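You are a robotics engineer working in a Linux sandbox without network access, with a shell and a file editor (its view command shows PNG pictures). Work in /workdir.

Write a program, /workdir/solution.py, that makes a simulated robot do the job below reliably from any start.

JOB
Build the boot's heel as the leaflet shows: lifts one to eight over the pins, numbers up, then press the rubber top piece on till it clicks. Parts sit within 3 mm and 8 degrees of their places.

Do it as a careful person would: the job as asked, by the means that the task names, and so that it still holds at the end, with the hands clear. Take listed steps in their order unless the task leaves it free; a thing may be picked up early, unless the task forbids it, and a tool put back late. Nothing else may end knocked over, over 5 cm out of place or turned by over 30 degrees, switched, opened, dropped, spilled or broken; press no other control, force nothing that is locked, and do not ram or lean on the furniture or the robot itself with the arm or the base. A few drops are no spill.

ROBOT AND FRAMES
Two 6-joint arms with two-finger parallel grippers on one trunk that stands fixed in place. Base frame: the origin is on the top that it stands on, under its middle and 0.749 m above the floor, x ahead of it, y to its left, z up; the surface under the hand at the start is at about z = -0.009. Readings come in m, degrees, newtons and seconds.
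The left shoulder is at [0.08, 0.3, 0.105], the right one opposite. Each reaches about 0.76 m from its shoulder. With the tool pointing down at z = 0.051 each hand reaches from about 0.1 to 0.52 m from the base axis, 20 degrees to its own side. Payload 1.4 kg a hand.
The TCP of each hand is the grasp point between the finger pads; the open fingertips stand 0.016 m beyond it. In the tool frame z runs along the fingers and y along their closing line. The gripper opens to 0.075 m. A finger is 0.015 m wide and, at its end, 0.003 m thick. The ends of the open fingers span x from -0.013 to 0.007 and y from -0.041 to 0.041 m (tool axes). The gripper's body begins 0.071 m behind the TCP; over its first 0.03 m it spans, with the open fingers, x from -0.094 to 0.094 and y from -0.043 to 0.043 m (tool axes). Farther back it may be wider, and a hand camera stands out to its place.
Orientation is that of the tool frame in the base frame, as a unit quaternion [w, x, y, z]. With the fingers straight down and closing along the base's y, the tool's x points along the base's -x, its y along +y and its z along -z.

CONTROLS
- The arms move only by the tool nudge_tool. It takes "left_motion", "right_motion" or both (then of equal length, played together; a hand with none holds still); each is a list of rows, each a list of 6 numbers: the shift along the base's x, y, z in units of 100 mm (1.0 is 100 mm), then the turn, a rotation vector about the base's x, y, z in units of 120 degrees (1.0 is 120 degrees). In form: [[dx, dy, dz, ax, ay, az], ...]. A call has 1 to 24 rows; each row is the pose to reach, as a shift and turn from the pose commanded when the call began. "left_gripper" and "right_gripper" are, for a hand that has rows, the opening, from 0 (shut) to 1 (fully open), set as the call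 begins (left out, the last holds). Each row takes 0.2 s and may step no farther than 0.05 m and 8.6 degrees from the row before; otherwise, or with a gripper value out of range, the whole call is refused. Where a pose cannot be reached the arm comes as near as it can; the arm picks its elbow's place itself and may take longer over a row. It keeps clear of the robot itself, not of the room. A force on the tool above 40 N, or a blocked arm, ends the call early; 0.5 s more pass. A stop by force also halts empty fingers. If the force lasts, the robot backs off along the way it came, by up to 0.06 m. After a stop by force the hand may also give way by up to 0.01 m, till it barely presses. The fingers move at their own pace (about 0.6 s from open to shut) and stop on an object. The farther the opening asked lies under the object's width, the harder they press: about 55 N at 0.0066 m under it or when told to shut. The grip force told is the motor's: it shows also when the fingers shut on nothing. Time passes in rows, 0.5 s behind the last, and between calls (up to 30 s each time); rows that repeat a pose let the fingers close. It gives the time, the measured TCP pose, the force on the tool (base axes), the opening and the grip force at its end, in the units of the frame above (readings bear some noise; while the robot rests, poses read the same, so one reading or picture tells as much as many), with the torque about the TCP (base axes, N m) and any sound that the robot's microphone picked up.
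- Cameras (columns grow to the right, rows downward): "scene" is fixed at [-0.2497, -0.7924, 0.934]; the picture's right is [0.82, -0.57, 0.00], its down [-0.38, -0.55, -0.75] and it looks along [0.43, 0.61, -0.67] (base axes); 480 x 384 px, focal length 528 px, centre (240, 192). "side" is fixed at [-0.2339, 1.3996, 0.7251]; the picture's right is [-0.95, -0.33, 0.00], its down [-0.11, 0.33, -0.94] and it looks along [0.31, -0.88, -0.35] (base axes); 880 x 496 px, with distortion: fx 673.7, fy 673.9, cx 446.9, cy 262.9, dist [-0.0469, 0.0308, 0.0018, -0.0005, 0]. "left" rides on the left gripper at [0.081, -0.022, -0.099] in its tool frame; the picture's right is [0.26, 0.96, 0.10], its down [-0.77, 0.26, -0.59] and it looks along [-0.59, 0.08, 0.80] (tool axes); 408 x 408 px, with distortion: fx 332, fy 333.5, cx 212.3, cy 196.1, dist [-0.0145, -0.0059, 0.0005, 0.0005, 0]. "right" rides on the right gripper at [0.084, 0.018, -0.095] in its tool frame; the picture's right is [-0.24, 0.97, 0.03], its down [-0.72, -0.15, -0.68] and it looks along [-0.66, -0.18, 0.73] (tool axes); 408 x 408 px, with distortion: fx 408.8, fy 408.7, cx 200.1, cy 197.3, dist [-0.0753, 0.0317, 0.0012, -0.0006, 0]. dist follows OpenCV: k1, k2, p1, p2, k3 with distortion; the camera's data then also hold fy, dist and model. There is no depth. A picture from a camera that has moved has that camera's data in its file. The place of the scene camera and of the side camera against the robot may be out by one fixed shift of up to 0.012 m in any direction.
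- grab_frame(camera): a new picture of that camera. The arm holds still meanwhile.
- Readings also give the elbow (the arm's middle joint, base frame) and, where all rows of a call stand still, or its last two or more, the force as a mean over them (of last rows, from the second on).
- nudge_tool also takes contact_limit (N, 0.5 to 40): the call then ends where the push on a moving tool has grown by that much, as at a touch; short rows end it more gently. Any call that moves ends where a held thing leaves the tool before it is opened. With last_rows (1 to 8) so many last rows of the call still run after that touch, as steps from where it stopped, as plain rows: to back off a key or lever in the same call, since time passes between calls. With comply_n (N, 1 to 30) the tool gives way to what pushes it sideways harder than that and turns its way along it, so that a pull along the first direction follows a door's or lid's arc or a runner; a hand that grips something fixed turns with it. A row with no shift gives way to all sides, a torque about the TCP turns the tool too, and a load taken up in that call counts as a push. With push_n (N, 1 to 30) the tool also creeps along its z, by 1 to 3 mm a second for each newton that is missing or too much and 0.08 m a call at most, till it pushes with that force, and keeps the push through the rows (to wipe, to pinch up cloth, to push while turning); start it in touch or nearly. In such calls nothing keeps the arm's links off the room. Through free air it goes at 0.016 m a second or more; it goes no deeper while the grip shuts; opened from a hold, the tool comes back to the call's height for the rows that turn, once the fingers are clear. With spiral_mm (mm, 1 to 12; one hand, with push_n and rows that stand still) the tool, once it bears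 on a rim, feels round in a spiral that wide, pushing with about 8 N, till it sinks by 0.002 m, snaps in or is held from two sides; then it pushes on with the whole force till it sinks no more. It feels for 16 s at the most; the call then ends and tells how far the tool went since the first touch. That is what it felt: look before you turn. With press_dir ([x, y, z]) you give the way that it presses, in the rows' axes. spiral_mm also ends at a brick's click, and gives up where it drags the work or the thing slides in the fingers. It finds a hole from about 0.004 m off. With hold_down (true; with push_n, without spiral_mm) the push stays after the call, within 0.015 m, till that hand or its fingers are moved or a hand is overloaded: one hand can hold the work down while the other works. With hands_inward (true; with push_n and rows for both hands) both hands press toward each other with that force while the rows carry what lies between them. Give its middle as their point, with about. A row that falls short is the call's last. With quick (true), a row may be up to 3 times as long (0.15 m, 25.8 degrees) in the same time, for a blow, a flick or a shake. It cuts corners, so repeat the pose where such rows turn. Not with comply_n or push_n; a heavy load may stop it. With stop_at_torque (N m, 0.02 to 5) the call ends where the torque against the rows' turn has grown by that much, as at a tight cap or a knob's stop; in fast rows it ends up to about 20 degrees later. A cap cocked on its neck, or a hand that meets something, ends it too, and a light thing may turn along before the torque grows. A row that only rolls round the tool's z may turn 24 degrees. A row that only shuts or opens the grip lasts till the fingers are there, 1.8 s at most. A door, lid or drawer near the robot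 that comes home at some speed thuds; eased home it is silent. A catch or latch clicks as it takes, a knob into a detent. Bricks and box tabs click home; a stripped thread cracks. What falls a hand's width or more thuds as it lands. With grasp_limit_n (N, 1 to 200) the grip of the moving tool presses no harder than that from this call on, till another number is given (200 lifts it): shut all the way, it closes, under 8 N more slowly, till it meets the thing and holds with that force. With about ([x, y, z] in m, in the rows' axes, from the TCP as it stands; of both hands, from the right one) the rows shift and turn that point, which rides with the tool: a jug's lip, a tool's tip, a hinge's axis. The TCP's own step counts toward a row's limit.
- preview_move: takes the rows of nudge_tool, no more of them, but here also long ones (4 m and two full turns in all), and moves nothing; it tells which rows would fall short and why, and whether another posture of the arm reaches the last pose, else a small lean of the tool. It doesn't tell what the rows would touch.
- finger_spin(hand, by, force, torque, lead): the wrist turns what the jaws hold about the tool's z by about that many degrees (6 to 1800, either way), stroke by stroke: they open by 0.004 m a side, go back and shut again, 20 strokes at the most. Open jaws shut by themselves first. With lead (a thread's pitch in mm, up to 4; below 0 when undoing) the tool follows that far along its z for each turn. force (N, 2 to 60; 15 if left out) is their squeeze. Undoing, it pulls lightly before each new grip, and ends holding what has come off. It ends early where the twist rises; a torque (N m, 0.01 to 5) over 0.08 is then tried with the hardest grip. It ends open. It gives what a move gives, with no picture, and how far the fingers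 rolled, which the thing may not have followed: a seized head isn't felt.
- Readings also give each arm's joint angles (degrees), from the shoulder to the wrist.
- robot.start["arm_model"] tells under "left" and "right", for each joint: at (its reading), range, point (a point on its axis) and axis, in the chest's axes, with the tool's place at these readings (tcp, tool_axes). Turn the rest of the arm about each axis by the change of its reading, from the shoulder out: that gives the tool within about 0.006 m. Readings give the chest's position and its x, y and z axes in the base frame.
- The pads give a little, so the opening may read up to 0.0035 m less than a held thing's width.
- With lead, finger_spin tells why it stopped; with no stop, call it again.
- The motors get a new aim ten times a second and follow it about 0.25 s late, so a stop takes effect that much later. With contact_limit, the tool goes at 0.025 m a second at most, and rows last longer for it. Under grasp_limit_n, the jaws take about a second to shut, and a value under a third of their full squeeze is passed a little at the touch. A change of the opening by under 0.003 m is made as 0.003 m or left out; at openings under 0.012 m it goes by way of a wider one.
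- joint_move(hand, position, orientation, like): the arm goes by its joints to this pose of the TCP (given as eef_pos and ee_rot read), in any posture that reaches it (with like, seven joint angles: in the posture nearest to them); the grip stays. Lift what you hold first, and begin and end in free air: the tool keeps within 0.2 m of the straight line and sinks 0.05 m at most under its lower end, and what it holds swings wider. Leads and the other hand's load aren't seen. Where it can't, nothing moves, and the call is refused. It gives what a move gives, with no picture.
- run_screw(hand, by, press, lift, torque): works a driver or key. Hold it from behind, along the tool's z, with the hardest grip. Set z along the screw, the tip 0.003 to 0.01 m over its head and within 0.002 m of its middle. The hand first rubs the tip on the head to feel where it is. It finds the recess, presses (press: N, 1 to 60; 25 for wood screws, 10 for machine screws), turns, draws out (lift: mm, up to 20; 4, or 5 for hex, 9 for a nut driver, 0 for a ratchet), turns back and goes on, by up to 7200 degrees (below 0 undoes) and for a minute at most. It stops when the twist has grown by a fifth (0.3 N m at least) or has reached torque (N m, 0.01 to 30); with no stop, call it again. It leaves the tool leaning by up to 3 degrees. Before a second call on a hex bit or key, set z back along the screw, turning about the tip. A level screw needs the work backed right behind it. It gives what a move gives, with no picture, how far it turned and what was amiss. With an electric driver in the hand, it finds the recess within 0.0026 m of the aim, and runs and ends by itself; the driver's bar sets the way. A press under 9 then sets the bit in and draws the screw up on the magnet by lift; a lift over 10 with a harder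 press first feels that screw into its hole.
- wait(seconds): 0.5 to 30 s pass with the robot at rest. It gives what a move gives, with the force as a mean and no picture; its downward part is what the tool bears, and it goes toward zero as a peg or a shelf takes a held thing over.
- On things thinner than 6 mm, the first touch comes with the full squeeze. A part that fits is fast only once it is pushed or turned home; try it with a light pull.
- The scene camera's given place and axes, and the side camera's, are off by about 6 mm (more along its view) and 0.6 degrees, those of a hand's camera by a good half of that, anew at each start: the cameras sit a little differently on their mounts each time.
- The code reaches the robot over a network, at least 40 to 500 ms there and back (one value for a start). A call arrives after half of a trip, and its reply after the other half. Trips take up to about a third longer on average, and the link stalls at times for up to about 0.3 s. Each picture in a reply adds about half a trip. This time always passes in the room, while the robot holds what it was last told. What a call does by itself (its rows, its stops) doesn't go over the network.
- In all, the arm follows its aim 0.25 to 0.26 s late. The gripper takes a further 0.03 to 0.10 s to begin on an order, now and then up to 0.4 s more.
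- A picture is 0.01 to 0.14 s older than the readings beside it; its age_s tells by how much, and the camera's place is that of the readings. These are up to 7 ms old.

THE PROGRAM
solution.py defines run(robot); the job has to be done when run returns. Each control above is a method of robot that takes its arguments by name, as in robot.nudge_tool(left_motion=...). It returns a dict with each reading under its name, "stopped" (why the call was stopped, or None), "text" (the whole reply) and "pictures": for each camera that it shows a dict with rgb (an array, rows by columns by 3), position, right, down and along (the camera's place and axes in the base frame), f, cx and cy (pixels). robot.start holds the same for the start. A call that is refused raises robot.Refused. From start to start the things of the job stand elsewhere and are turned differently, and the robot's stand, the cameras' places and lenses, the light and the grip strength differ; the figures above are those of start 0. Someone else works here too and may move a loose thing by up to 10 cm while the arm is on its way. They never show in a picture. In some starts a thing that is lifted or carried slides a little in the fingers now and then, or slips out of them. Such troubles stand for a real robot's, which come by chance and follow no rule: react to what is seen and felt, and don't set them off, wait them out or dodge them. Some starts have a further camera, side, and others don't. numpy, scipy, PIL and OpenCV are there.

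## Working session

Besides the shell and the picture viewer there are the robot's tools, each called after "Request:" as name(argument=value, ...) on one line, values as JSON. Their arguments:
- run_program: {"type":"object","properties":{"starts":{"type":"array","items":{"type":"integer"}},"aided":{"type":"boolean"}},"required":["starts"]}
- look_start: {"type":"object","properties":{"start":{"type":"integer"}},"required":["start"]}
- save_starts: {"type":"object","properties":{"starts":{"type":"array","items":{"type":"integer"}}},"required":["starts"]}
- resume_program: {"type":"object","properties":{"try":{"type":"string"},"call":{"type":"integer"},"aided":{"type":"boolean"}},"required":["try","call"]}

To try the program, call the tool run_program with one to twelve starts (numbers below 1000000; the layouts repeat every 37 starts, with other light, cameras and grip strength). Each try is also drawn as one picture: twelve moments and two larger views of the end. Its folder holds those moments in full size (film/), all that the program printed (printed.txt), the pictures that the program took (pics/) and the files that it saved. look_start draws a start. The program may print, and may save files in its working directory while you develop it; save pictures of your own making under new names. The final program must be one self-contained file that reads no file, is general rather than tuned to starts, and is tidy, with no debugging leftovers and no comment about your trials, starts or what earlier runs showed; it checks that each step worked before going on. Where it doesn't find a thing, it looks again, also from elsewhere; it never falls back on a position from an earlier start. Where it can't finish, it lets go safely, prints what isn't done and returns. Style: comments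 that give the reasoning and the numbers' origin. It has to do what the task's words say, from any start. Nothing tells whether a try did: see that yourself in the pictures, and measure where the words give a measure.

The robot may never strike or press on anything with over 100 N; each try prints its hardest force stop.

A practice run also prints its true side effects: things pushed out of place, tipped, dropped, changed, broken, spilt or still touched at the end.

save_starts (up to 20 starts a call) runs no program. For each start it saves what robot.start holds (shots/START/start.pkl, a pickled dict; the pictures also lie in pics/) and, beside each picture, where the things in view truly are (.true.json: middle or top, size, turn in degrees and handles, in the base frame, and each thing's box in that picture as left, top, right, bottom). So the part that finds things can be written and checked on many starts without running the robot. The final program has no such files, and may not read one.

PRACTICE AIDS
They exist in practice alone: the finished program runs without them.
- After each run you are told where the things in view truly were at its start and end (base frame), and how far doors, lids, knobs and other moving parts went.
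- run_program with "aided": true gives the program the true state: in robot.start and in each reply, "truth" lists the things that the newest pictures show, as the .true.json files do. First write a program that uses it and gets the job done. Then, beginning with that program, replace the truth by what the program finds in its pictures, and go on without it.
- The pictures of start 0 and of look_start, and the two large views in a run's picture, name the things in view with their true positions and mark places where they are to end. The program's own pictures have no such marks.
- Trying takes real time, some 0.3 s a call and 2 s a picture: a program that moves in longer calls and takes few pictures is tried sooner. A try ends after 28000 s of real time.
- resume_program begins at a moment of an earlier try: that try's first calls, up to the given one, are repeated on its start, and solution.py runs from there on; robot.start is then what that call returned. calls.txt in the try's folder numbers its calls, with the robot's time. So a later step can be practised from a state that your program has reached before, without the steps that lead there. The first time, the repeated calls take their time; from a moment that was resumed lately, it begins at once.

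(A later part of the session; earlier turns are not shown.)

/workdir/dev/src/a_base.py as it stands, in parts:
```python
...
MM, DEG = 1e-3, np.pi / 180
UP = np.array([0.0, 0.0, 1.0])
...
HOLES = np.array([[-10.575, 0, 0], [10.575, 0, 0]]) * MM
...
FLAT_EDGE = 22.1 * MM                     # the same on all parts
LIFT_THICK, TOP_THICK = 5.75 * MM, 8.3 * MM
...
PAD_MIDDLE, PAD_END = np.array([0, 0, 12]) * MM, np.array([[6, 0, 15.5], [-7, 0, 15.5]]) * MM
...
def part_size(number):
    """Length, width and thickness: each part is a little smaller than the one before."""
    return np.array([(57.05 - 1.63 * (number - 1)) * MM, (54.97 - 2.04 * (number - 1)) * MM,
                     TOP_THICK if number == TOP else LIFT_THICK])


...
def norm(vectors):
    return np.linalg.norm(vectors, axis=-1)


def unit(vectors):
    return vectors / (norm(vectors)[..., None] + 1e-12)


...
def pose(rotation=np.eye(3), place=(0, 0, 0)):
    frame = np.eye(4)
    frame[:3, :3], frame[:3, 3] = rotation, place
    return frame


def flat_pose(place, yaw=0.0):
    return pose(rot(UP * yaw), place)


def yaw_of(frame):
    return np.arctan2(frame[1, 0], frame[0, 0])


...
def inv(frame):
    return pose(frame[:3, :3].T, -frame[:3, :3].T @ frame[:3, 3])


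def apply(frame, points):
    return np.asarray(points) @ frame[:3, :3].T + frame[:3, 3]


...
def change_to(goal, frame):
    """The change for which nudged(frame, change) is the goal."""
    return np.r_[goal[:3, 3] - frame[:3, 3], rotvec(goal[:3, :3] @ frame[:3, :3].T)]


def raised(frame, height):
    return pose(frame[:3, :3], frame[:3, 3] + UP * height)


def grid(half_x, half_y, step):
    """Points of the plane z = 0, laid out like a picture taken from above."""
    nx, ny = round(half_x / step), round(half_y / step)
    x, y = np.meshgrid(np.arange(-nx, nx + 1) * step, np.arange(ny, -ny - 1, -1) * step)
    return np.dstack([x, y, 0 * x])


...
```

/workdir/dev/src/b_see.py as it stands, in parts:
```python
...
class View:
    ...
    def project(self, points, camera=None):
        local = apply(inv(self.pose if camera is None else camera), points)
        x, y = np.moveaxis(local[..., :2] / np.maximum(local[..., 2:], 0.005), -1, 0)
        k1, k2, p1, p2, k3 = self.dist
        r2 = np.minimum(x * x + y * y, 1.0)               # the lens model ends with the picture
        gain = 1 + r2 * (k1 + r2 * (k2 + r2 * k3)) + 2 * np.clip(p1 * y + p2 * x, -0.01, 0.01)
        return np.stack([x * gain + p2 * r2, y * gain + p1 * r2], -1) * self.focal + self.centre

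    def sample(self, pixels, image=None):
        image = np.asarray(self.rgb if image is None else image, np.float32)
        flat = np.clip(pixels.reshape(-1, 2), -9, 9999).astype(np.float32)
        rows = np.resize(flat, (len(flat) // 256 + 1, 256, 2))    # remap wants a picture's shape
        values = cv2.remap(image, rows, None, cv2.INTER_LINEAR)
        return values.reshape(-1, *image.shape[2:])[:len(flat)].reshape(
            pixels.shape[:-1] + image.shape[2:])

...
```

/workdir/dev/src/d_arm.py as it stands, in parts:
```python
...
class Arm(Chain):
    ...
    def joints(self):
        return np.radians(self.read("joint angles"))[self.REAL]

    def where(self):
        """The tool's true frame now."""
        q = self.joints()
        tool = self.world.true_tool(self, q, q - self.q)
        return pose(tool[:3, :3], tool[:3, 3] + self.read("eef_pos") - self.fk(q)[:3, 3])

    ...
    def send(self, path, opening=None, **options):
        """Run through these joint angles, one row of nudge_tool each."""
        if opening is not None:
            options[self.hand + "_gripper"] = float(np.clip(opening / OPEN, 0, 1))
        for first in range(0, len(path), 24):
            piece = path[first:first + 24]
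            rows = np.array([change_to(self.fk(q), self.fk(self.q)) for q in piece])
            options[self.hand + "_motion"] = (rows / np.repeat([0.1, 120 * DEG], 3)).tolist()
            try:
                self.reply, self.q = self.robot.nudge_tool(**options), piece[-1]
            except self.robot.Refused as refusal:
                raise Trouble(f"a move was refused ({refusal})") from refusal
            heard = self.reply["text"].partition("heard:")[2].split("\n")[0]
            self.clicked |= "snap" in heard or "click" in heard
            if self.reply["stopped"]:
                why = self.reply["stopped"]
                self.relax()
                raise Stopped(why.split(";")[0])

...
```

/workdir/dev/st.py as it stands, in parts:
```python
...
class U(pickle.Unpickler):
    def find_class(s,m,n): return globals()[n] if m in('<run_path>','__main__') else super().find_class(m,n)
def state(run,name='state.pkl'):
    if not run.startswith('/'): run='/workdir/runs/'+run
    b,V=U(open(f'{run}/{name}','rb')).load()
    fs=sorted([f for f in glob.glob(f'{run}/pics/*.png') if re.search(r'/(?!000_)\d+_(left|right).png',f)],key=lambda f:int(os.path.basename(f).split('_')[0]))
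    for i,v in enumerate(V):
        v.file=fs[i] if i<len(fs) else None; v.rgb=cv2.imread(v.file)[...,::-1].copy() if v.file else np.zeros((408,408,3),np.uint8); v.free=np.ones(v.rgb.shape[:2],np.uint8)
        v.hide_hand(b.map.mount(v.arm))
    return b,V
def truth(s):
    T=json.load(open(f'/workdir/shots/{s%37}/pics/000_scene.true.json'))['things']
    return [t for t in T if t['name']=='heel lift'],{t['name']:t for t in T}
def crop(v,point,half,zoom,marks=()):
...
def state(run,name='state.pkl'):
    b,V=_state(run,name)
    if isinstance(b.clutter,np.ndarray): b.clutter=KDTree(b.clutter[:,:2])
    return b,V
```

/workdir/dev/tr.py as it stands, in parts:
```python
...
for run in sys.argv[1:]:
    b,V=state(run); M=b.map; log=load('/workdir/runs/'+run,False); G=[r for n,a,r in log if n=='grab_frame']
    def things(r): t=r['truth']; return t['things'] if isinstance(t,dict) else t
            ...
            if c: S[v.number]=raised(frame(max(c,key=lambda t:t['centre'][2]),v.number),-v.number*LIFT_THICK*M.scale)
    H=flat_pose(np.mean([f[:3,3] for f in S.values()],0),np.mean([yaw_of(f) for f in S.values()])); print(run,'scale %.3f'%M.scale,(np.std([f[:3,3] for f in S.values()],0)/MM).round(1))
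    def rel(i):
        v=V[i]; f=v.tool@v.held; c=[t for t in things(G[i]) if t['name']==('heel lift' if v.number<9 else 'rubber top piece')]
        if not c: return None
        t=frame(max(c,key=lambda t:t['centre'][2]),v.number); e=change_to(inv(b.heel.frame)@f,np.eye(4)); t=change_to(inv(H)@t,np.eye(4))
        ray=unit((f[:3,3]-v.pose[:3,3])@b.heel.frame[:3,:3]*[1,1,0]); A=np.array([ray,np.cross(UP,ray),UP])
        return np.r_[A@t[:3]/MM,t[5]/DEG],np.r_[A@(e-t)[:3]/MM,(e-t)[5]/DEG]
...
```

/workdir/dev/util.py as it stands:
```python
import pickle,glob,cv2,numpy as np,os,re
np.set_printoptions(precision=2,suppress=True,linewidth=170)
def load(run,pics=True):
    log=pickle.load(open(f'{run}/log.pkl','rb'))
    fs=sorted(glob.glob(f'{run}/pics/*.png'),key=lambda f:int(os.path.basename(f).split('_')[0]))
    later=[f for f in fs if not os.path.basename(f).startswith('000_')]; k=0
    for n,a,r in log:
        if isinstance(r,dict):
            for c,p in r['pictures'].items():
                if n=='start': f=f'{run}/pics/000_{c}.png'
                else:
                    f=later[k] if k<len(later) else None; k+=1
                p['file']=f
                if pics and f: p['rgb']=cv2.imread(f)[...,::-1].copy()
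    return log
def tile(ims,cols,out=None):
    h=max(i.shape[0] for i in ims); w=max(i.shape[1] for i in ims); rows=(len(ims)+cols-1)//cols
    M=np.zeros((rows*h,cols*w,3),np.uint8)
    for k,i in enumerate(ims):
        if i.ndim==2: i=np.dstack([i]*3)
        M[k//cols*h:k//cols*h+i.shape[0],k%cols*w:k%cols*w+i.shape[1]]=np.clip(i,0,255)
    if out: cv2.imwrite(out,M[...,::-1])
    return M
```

View /tmp/o.png

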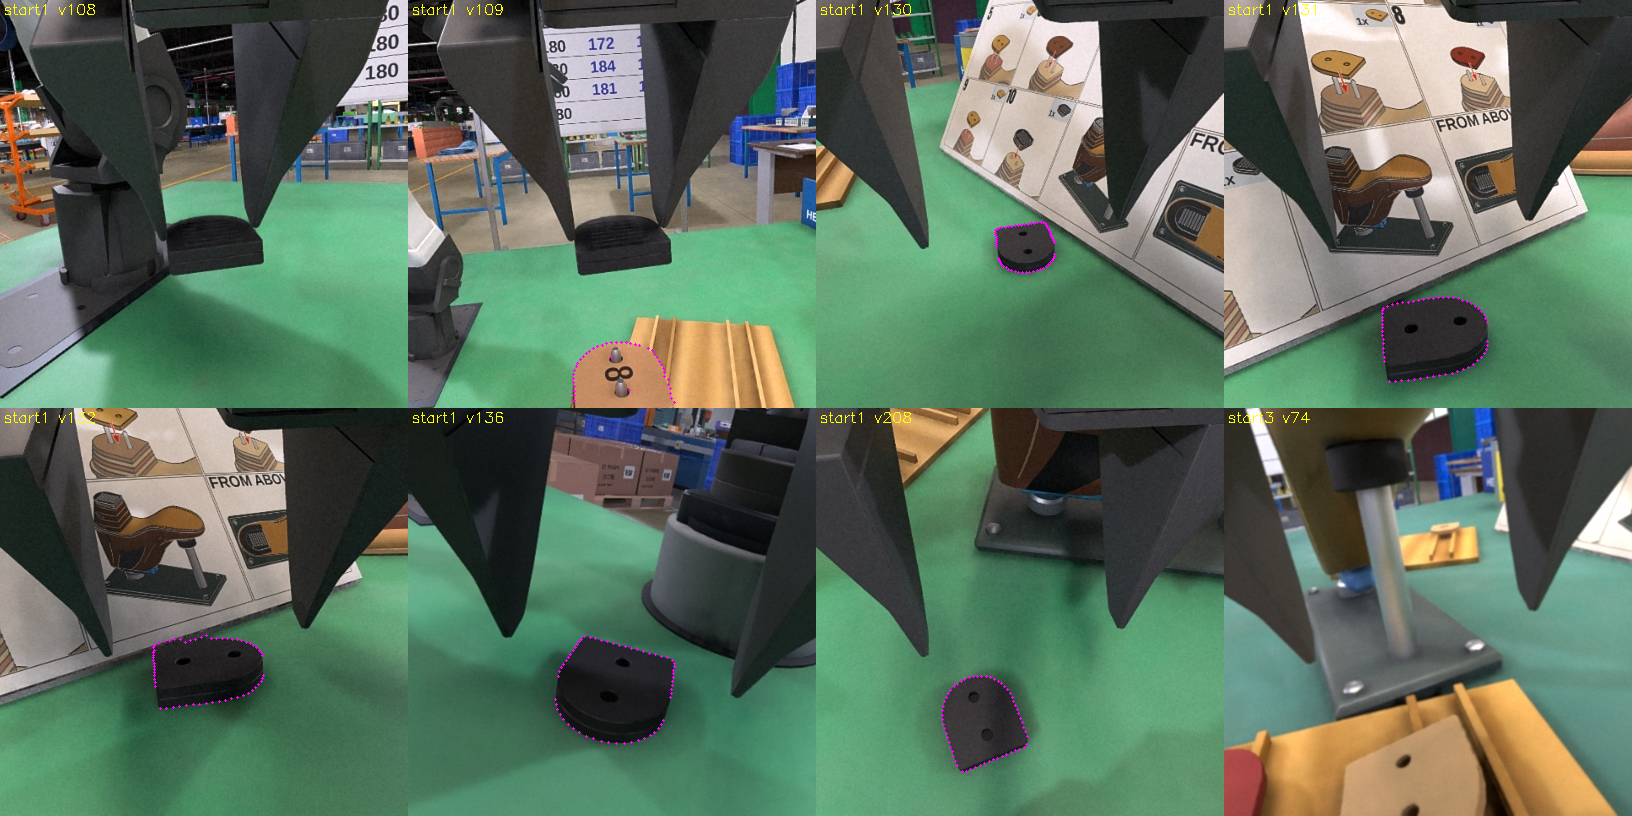

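```bash
cd /workdir/dev && export OMP_NUM_THREADS=1 && sed -i 's/H=flat_pose(np.mean(\[f\[:3,3\] for f in S.values()\],0),np.mean/H=flat_pose(np.median([f[:3,3] for f in S.values()],0),np.median/' tr.py && cat > picks.py <<'E'
"""picks of aided runs: kinematic held pose, the views up to the first touch, and the true held pose"""
from st import *
def things(r): t=r['truth']; return t['things'] if isinstance(t,dict) else t
def picks(run):
    b,V=state(run); M=b.map; log=load('/workdir/runs/'+run,False); gi=[i for i,(n,a,r) in enumerate(log) if n=='grab_frame']; G=[log[i][2] for i in gi]
    def frame(t,n): return flat_pose(t['centre'],t['yaw']*DEG)@pose(place=[(part_size(n)[0]/2-FLAT_EDGE)*M.scale,0,part_size(n)[2]/2*M.scale])
    S={}
    for v,r in zip(V,G):
        if hasattr(v,'held') and v.width>0.07 and v.number<9:
            c=[t for t in things(r) if t['name']=='heel lift' and norm(np.array(t['centre'][:2])-b.heel.frame[:2,3])<0.025]
            if c: S[v.number]=raised(frame(max(c,key=lambda t:t['centre'][2]),v.number),-v.number*LIFT_THICK*M.scale)
    P=np.array([f[:3,3] for f in S.values()]); ok=norm(P-np.median(P,0))<0.003
    H=flat_pose(P[ok].mean(0),np.mean(np.array([yaw_of(f) for f in S.values()])[ok]))
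    for i,v in enumerate(V):
        if hasattr(v,'held') and v.width<0.06 and not hasattr(V[i-1],'held'):
            a=v.arm; r=[r for n,k,r in log[gi[i-1]:gi[i]] if k.get(a.hand+'_gripper')==0]
            if not r: continue
            a.reply=r[0]; a.q=a.joints()-V[i-1].lag; W=a.where()
            th=min((t for t,_ in V[i-1].sightings),key=lambda t:norm(t.frame[:3,3]-W[:3,3])); K=inv(W)@th.frame
            j=i+1
            while j+1<len(V) and hasattr(V[j+1],'held') and V[j+1].width<0.06 and V[j+1].sightings: j+=1
            w=V[j]
            if j==i+1: continue
            c=[t for t in things(G[j]) if t['name']==('heel lift' if v.number<9 else 'rubber top piece')]
            if not c: continue
            T=inv(w.tool)@b.heel.frame@inv(H)@frame(max(c,key=lambda t:t['centre'][2]),v.number)
            yield b,V[i:j+1],K,T,V[i-1]
def err(w,held,T):
    f,t=w.tool@held,w.tool@T; ray=unit((t[:3,3]-w.pose[:3,3])*[1,1,0]); A=np.array([ray,np.cross(UP,ray),UP]); c=change_to(f,t)
    return np.r_[A@c[:3]/MM,c[5]/DEG]
if __name__=='__main__':
  for run in sys.argv[1:]:
    for b,vs,K,T,pv in picks(run):
        g=inv(K); w=vs[-1]; n=w.number; dep=lambda h:-apply(inv(h),PAD_END)[:,2].min()/MM
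        print(run[9:],'v%d'%vs[0].index,n,w.arm.hand[0],round(np.arctan2(-g[0,1],g[1,1])/DEG/90)*90,round(np.arcsin(-g[2,0])/DEG),'kin',err(w,K,T).round(1),'first',err(w,vs[0].held,T).round(1),'last',err(w,w.held,T).round(1),'depth %.1f %.1f'%(dep(K),dep(T)))
E
python3 picks.py 018_start{1,3,5,7,14,28} 016_start{21,9}
```

```text
1 v36 1 r 180 24 kin [-1.5  0.7  0.4  0.1] first [ 0.1  0.6 -0.2 -0.2] last [-0.7  0.7  0.4 -0.4] depth 6.9 6.6
1 v44 2 l 0 18 kin [-1.  -2.1  0.4  0.3] first [ 0.4 -0.9 -0.5  0.3] last [ 0.2 -0.8 -0.3  0.7] depth 7.5 7.1
1 v52 3 r 180 24 kin [ 0.9 -0.9 -0.   0.5] first [-0.6  0.2  0.1  0.5] last [-1.2  0.   0.5  0.2] depth 6.3 6.4
1 v66 4 l 0 24 kin [-0.3  0.2 -0.4  0.4] first [-0.7 -0.6 -0.2  0.5] last [-0.8 -0.5 -0.1  1.8] depth 4.2 4.5
1 v74 5 l 0 24 kin [-0.3 -0.8 -0.1  0.9] first [ 0.2 -0.9 -0.6  0.8] last [-0.2 -0.9 -0.3  0.8] depth 8.9 9.0
1 v82 6 l 0 24 kin [-0.8  0.7 -0.2  0.9] first [ 0.2 -0.  -1.2  0.8] last [-0.9 -0.1 -0.3  0.3] depth 6.9 7.1
1 v91 7 l 0 24 kin [-0.7 -0.8  0.1  0.8] first [-2.3 -0.5  0.6  0.5] last [-1.4 -0.5 -0.1  1.2] depth 9.2 9.2
1 v99 8 r 90 31 kin [ 1.5  1.3 -0.1  0.4] first [0.9 0.4 0.1 0.5] last [1.  0.3 0.  0.5] depth 5.1 5.2
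1 v137 9 l 0 24 kin [ 1.3 -0.1 -4.1  2.9] first [10.  -0.1 -7.1  2.5] last [27.3 -0.7 -4.2 10.2] depth 7.0 11.7
1 v163 9 l 0 30 kin [-0.7 -0.4  0.2  0.9] first [ 8.3 -0.1 -5.1 -0.9] last [-0.3 -0.1 -0.2  0.8] depth 5.8 5.6
1 v175 9 l 0 36 kin [ 0.9 -2.4 -0.8  1. ] first [ 6.7 -1.4 -4.1 -1. ] last [12.2 -0.8 -7.   0.1] depth 5.9 6.5
1 v184 9 l 90 30 kin [-0.   1.5 -1.4  2.7] first [ 2.2 -0.9 -2.1  3.4] last [-18.5   6.5   4.8  -5.3] depth 6.8 8.7
1 v215 9 l -90 -18 kin [ 0.2  1.5 -2.1  0.6] first [-1.   2.2 -2.5  0.4] last [ 1.7  0.2 -3.4  1.1] depth 7.5 10.6
3 v36 1 r -180 30 kin [-0.1 -1.2  0.4 -0.9] first [-1.8 -1.   0.9 -0.5] last [-5.2 -1.9  2.1  0.7] depth 7.2 7.1
3 v47 1 l 0 30 kin [-0.5 -1.5 -0.2 -1.1] first [ 1.3 -0.3 -0.8 -1.2] last [ 1.4 -0.4 -0.9 -0.9] depth 3.2 3.4
3 v56 2 l 0 18 kin [ 1.   0.8 -1.  -0.2] first [ 1.3 -0.  -1.2 -0.4] last [ 1.2 -0.  -1.1 -0.1] depth 6.2 7.2
3 v63 3 l 0 18 kin [-0.4 -0.8 -0.2 -0.7] first [ 1.2 -0.1 -1.  -1.1] last [ 1.1 -0.1 -0.9 -0.6] depth 8.1 8.3
3 v70 4 r 180 30 kin [-0.9  0.8  0.2 -0.3] first [-0.8  0.5  0.4 -1.2] last [-7.5 -1.4  3.3  1.5] depth 6.0 5.9
3 v86 5 l 0 18 kin [-0.8 -0.6 -0.5 -0. ] first [-0.1 -0.2 -1.  -0.4] last [-0.3 -0.2 -0.7  0.2] depth 6.6 7.2
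3 v93 6 r -180 30 kin [ 0.4  0.2 -0.1 -1. ] first [-1.2 -0.1  0.6 -0.8] last [-3.  -0.5  1.2 -0.8] depth 5.7 5.8
3 v107 7 l 0 18 kin [-0.5 -0.3 -0.6 -0.1] first [ 0.2 -0.5 -1.1  0.2] last [ 0.  -0.3 -0.8  2.8] depth 7.2 7.9
3 v114 8 l 0 18 kin [-0.2 -0.4 -0.7 -1.2] first [ 0.1 -0.2 -1.  -1.4] last [-0.8 -0.4 -0.3 -1.3] depth 7.7 8.5
3 v121 9 l 0 24 kin [-1.3 -2.   0.7 -0.2] first [ 6.2 -0.8 -4.3 -2.3] last [-0.3 -0.7  0.  -0.1] depth 5.2 4.4
5 v40 1 r 180 24 kin [-0.6  0.3 -0.6 -0.6] first [ 1.3  0.3 -0.9 -0.6] last [ 0.7  0.7 -0.4 -0.8] depth 2.7 3.3
5 v47 2 l -90 -18 kin [ 1.4 -1.6 -0.3 -1.1] first [ 2.1 -0.  -0.9 -0.7] last [ 1.9 -0.1 -0.6 -1.1] depth 7.8 8.3
5 v55 3 r -180 24 kin [ 0.6 -0.1  0.2 -1.4] first [-0.2  0.3 -0.5 -1.3] last [-0.2  0.2 -0.4 -1. ] depth 5.0 4.9
5 v65 4 r -180 24 kin [-1.2  0.  -0.7 -0.5] first [-0.5  0.7 -0.1 -0.3] last [-4.7  2.2  2.1 -2.8] depth 7.1 8.0
5 v95 4 r -180 30 kin [-0.9 -1.4 -0.3 -0.4] first [-2.4 -0.2  0.5 -0. ] last [-4.3  0.3  1.3  0.1] depth 8.0 8.4
5 v133 4 r 90 36 kin [ 0.1 -1.4 -0.6 -0.9] first [ 1.3 -0.2 -1.1 -0.1] last [-1.4 -0.5 -0.   0.7] depth 6.2 6.8
5 v141 5 l 0 24 kin [-2.4 -0.5  0.8 -0.5] first [ 0.1 -0.7 -0.1 -0.1] last [ 0.3 -0.7 -0.2  0.1] depth 8.1 7.3
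5 v148 6 r 180 24 kin [ 0.4 -1.7 -1.6 -0.8] first [ 0.9  0.2 -1.1 -0.9] last [-1.3  0.   0.4 -0.6] depth 7.8 9.4
5 v160 7 r 180 36 kin [-1.   0.  -0.3 -0.9] first [-3.7  0.   1.1 -0.3] last [-7.3 -0.4  2.3  0.4] depth 7.3 7.6
7 v36 1 l 90 18 kin [-0.9  0.8 -0.7  0.5] first [ 0.9  0.2 -1.6  1.9] last [-1.8 -0.2  0.4 -1.3] depth 6.5 7.2
7 v48 2 l 90 12 kin [-0.7 -0.4 -0.7  0.3] first [ 0.5 -0.2 -0.5  0.7] last [-1.5 -0.5  1.5 -1.4] depth 3.7 4.4
7 v60 3 r 180 36 kin [ 1.3 -1.9 -1.1 -0. ] first [ 0.2 -0.1 -0.5  0.9] last [-2.4 -0.   0.4  0.9] depth 4.4 5.6
7 v71 4 l 90 18 kin [-0.4 -1.  -0.7  0.6] first [-1.7 -0.5  1.  -0.8] last [-2.6 -0.6  1.6 -1.3] depth 5.3 6.1
7 v96 5 l 90 18 kin [-0.6  0.2 -0.5 -0.2] first [-2.   0.3  0.8 -1.1] last [-2.4  0.1  1.1 -2.2] depth 6.0 6.5
14 v34 1 r 90 18 kin [-0.3  0.8 -0.2  0.1] first [ 1.4  0.2 -1.2  0.2] last [ 1.6  0.2 -1.4  0.4] depth 2.8 3.0
14 v46 2 l 0 18 kin [ 0.6 -0.7 -0.9  0.7] first [ 0.   0.2 -0.6  0.1] last [-0.2  0.3 -0.6  0.3] depth 4.2 5.1
14 v58 3 l 0 18 kin [ 0.9 -0.7 -1.1  0.6] first [ 0.6 -0.3 -0.7  0.5] last [ 0.6 -0.2 -0.7  1. ] depth 5.0 6.2
14 v70 4 l 0 30 kin [ 1.   0.1 -0.5  0.1] first [-0.9 -0.3  0.3 -0.6] last [ 0.6 -0.3 -0.7 -0. ] depth 4.9 5.5
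14 v77 5 r 90 18 kin [ 0.8 -3.4  0.2 -0.6] first [ 0.5 -0.  -0.4 -0.1] last [ 0.9 -0.1 -0.9  0.7] depth 5.2 5.1
14 v84 6 r 90 19 kin [-0.8  2.2 -0.3  0.2] first [ 0.5  0.3 -0.7  0.6] last [ 0.6  0.3 -0.8  1. ] depth 4.9 5.2
14 v91 7 r 90 18 kin [-1.3  1.1  0.2  0.7] first [ 0.8 -0.1 -0.9  1. ] last [ 1.3 -0.2 -1.3  1.9] depth 4.8 4.5
14 v99 8 r 90 18 kin [ 0.1 -0.4  0.5 -0.2] first [-0.3 -0.3  0.3 -1.5] last [ 0.7 -0.3 -0.6 -0. ] depth 4.4 3.9
28 v34 1 r 90 18 kin [ 0.4  0.3 -0.4  0. ] first [ 0.5  0.  -1.1 -0.2] last [ 1.1  0.  -1.6  0.6] depth 3.2 3.6
28 v41 2 r 90 18 kin [ 0.   1.4 -0.9 -0.4] first [ 1.4  0.8 -1.6  0.7] last [ 1.5  0.4 -1.6  0.3] depth 4.8 5.7
28 v49 3 r 90 18 kin [ 0.2 -1.1  0.5 -0.5] first [ 0.7 -0.2 -0.3  0.1] last [ 1.7 -0.5 -1.2  0.6] depth 5.5 5.0
28 v57 4 r 90 18 kin [ 0.3  0.2 -0.3  0.4] first [-0.2 -0.  -0.5 -0.2] last [ 0.6 -0.2 -1.3  0.9] depth 4.6 4.9
28 v94 5 r 90 36 kin [ 0.7  0.7 -0.9  0.9] first [-5.2 -1.1  1.   0.6] last [ 2.7  0.3 -1.6  1.6] depth 5.5 6.4
28 v103 6 r 90 30 kin [ 1.1  1.2 -1.1  0.4] first [ 0.4  0.3 -0.8 -1.8] last [ 0.2  0.2 -0.8 -1.4] depth 3.5 4.5
28 v110 7 r 90 18 kin [-0.2 -1.  -0.7  0.4] first [ 1.5 -0.1 -1.3  0.8] last [ 2.8 -0.1 -2.5  3. ] depth 6.7 7.5
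28 v129 8 r 90 18 kin [-0.3  0.6 -1.  -0.2] first [ 0.6 -0.1 -1.   0.6] last [ 1.6 -0.3 -1.8  1.2] depth 4.8 5.7
28 v141 9 r 90 18 kin [ 0.3 -1.  -0.6  0.2] first [ 1.7 -1.7 -1.3  0.6] last [ 1.1 -0.1 -1.  -0.2] depth 3.2 3.8
21 v38 1 l 90 11 kin [ 3.   1.4 -0.1  0.5] first [ 2.6 -0.  -2.1  2.3] last [ 1.6 -0.2 -0.8  0.8] depth 7.4 7.6
21 v52 2 l 90 11 kin [-0.2 -1.1 -0.8 -0. ] first [ 2.1 -0.2 -1.7  2.3] last [ 1.  -0.3 -0.2  0.7] depth 5.3 6.3
21 v66 3 l 90 11 kin [-1.4  0.3  0.7 -0.3] first [ 1.2 -0.2 -1.1  1.7] last [ 0.6 -0.2 -0.1  0.7] depth 4.5 4.0
21 v78 4 l 90 12 kin [ 0.9 -1.9 -1.1  0.3] first [ 2.3 -0.  -2.   1.9] last [ 1.  -0.2 -0.3  0.3] depth 4.0 5.2
21 v85 5 l 90 12 kin [ 3.2  2.7 -1.6  0.8] first [ 0.9  0.1 -0.5  0.4] last [ 0.7 -0.  -0.3  0.5] depth 2.9 4.5
21 v97 6 l 90 18 kin [ 0.2  0.9 -0.9  0.8] first [ 4.   0.2 -3.2  1. ] last [ 1.4 -0.  -1.   0.4] depth 11.4 12.4
21 v106 7 l 90 12 kin [ 1.   1.2 -0.2  1. ] first [ 0.7  0.1 -0.6  0.5] last [ 0.7  0.1 -0.6  0.4] depth 6.2 6.5
21 v116 8 l 90 12 kin [-0.5  0.5 -1.2  0.7] first [ 1.   0.2 -1.3  1.6] last [ 0.2 -0.1  0.1 -0.9] depth 3.3 4.7
21 v134 9 l 90 24 kin [ 0.3 -2.2  0.6  0.6] first [ 3.1 -1.6 -2.1 -0.7] last [ 4.3  0.3 -2.8 -2.1] depth 6.9 6.2
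9 v36 1 l -90 -12 kin [-0.5 -0.9  0.5 -1.3] first [ 2.1 -0.1 -4.3 -0.9] last [ 1.7 -0.4 -3.4 -1. ] depth 6.6 6.2
9 v46 2 r 90 30 kin [ 0.4  0.9 -0.4 -1.3] first [ 3.4 -0.3 -1.1 -0. ] last [ 3.3 -0.6 -1.2  1.2] depth 5.2 5.7
9 v55 3 r 180 36 kin [ 0.3 -1.5 -0.1 -0.2] first [ 1.7  0.  -0.6 -0.1] last [ 0.9  0.1 -0.4 -0.6] depth 4.4 4.5
9 v62 4 l -90 -12 kin [ 0.6 -2.4 -1.   1.3] first [ 1.  -0.3 -4.1  0.2] last [ 0.9 -0.2 -3.6  0. ] depth 6.3 7.3
9 v70 5 l -90 -12 kin [-0.4  0.6  2.3  0.7] first [-0.5  0.4  0.4 -1.4] last [ 0.1  0.  -1.9 -0.4] depth 10.3 8.1
9 v77 6 r 90 30 kin [-0.9 -0.4 -0.1 -1.5] first [ 1.4  0.1 -0.8 -0.3] last [ 1.4 -0.  -0.9 -0.5] depth 4.7 4.9
9 v84 7 l 0 18 kin [-1.4 -0.6  1.1  0.4] first [ 1.4 -0.  -0.9 -0.1] last [ 1.8 -0.1 -1.4  0.5] depth 5.2 4.2
9 v97 8 r 180 36 kin [ 0.1 -1.4  0.6  0.6] first [1.4 0.  0.4 0. ] last [ 2.4 -0.7 -0.  -2.6] depth 4.8 4.3
9 v106 9 l 0 18 kin [-1.3  0.8  1.1 -0.6] first [ 5.  -0.4 -3.  -2.1] last [-0.7 -0.2  1.3  0.2] depth 8.7 7.6
```

```bash
cd /workdir/dev && export OMP_NUM_THREADS=1 && rm -f /tmp/o.png && cat > tops.py <<'E'
from st import *
ims=[]
for run in sys.argv[1:]:
    b,V=state(run); M=b.map; k=0
    for v in V:
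        for t,g in v.sightings:
            if len(g.points)>10 and g.points[:,2].min()<-0.0075:
                d=norm(v.pose[:3,3]-t.frame[:3,3]); k+=1
                if run=='018_start1' and k>6 and k%2: continue
                P=grid(25*MM,20*MM,0.5*MM); px=v.project(apply(t.frame,P*M.scale)); L=np.log(v.sample(px).mean(-1)+10)
                r=norm(P[None]-HOLES[:,None,None]); hs=[L[abs(x-5*MM)<MM].mean()-L[x<2*MM].mean() for x in r]
                prof=L[22:59,18:83].mean(0); prof-=ndimage.gaussian_filter1d(prof,5); F=abs(np.fft.rfft(prof*np.hanning(65),256))/16; f=np.argmax(F[15:40])+15
                im=np.clip(128+250*(L-np.median(L[20:60,20:80])),0,255).astype(np.uint8); im=cv2.cvtColor(cv2.resize(im,None,fx=1.3,fy=1.3),cv2.COLOR_GRAY2RGB)
                cv2.putText(im,'%s v%d %d'%(run[9:],v.index,d/MM),(1,10),0,0.38,(255,0,0),1); cv2.putText(im,'%.2f %.2f %.2f/%d'%(*hs,F[f],f),(1,102),0,0.38,(255,0,0),1); ims.append(im)
print(len(ims)); tile(ims[:84],12,'/tmp/o.png')
print({t.get('tilt',0) for s in range(37) for t in truth(s)[0]+[truth(s)[1]['rubber top piece']]})
E
python3 tops.py 018_start{1,3,14,28} 016_start{21,9}
```

```text
55
{0}
```

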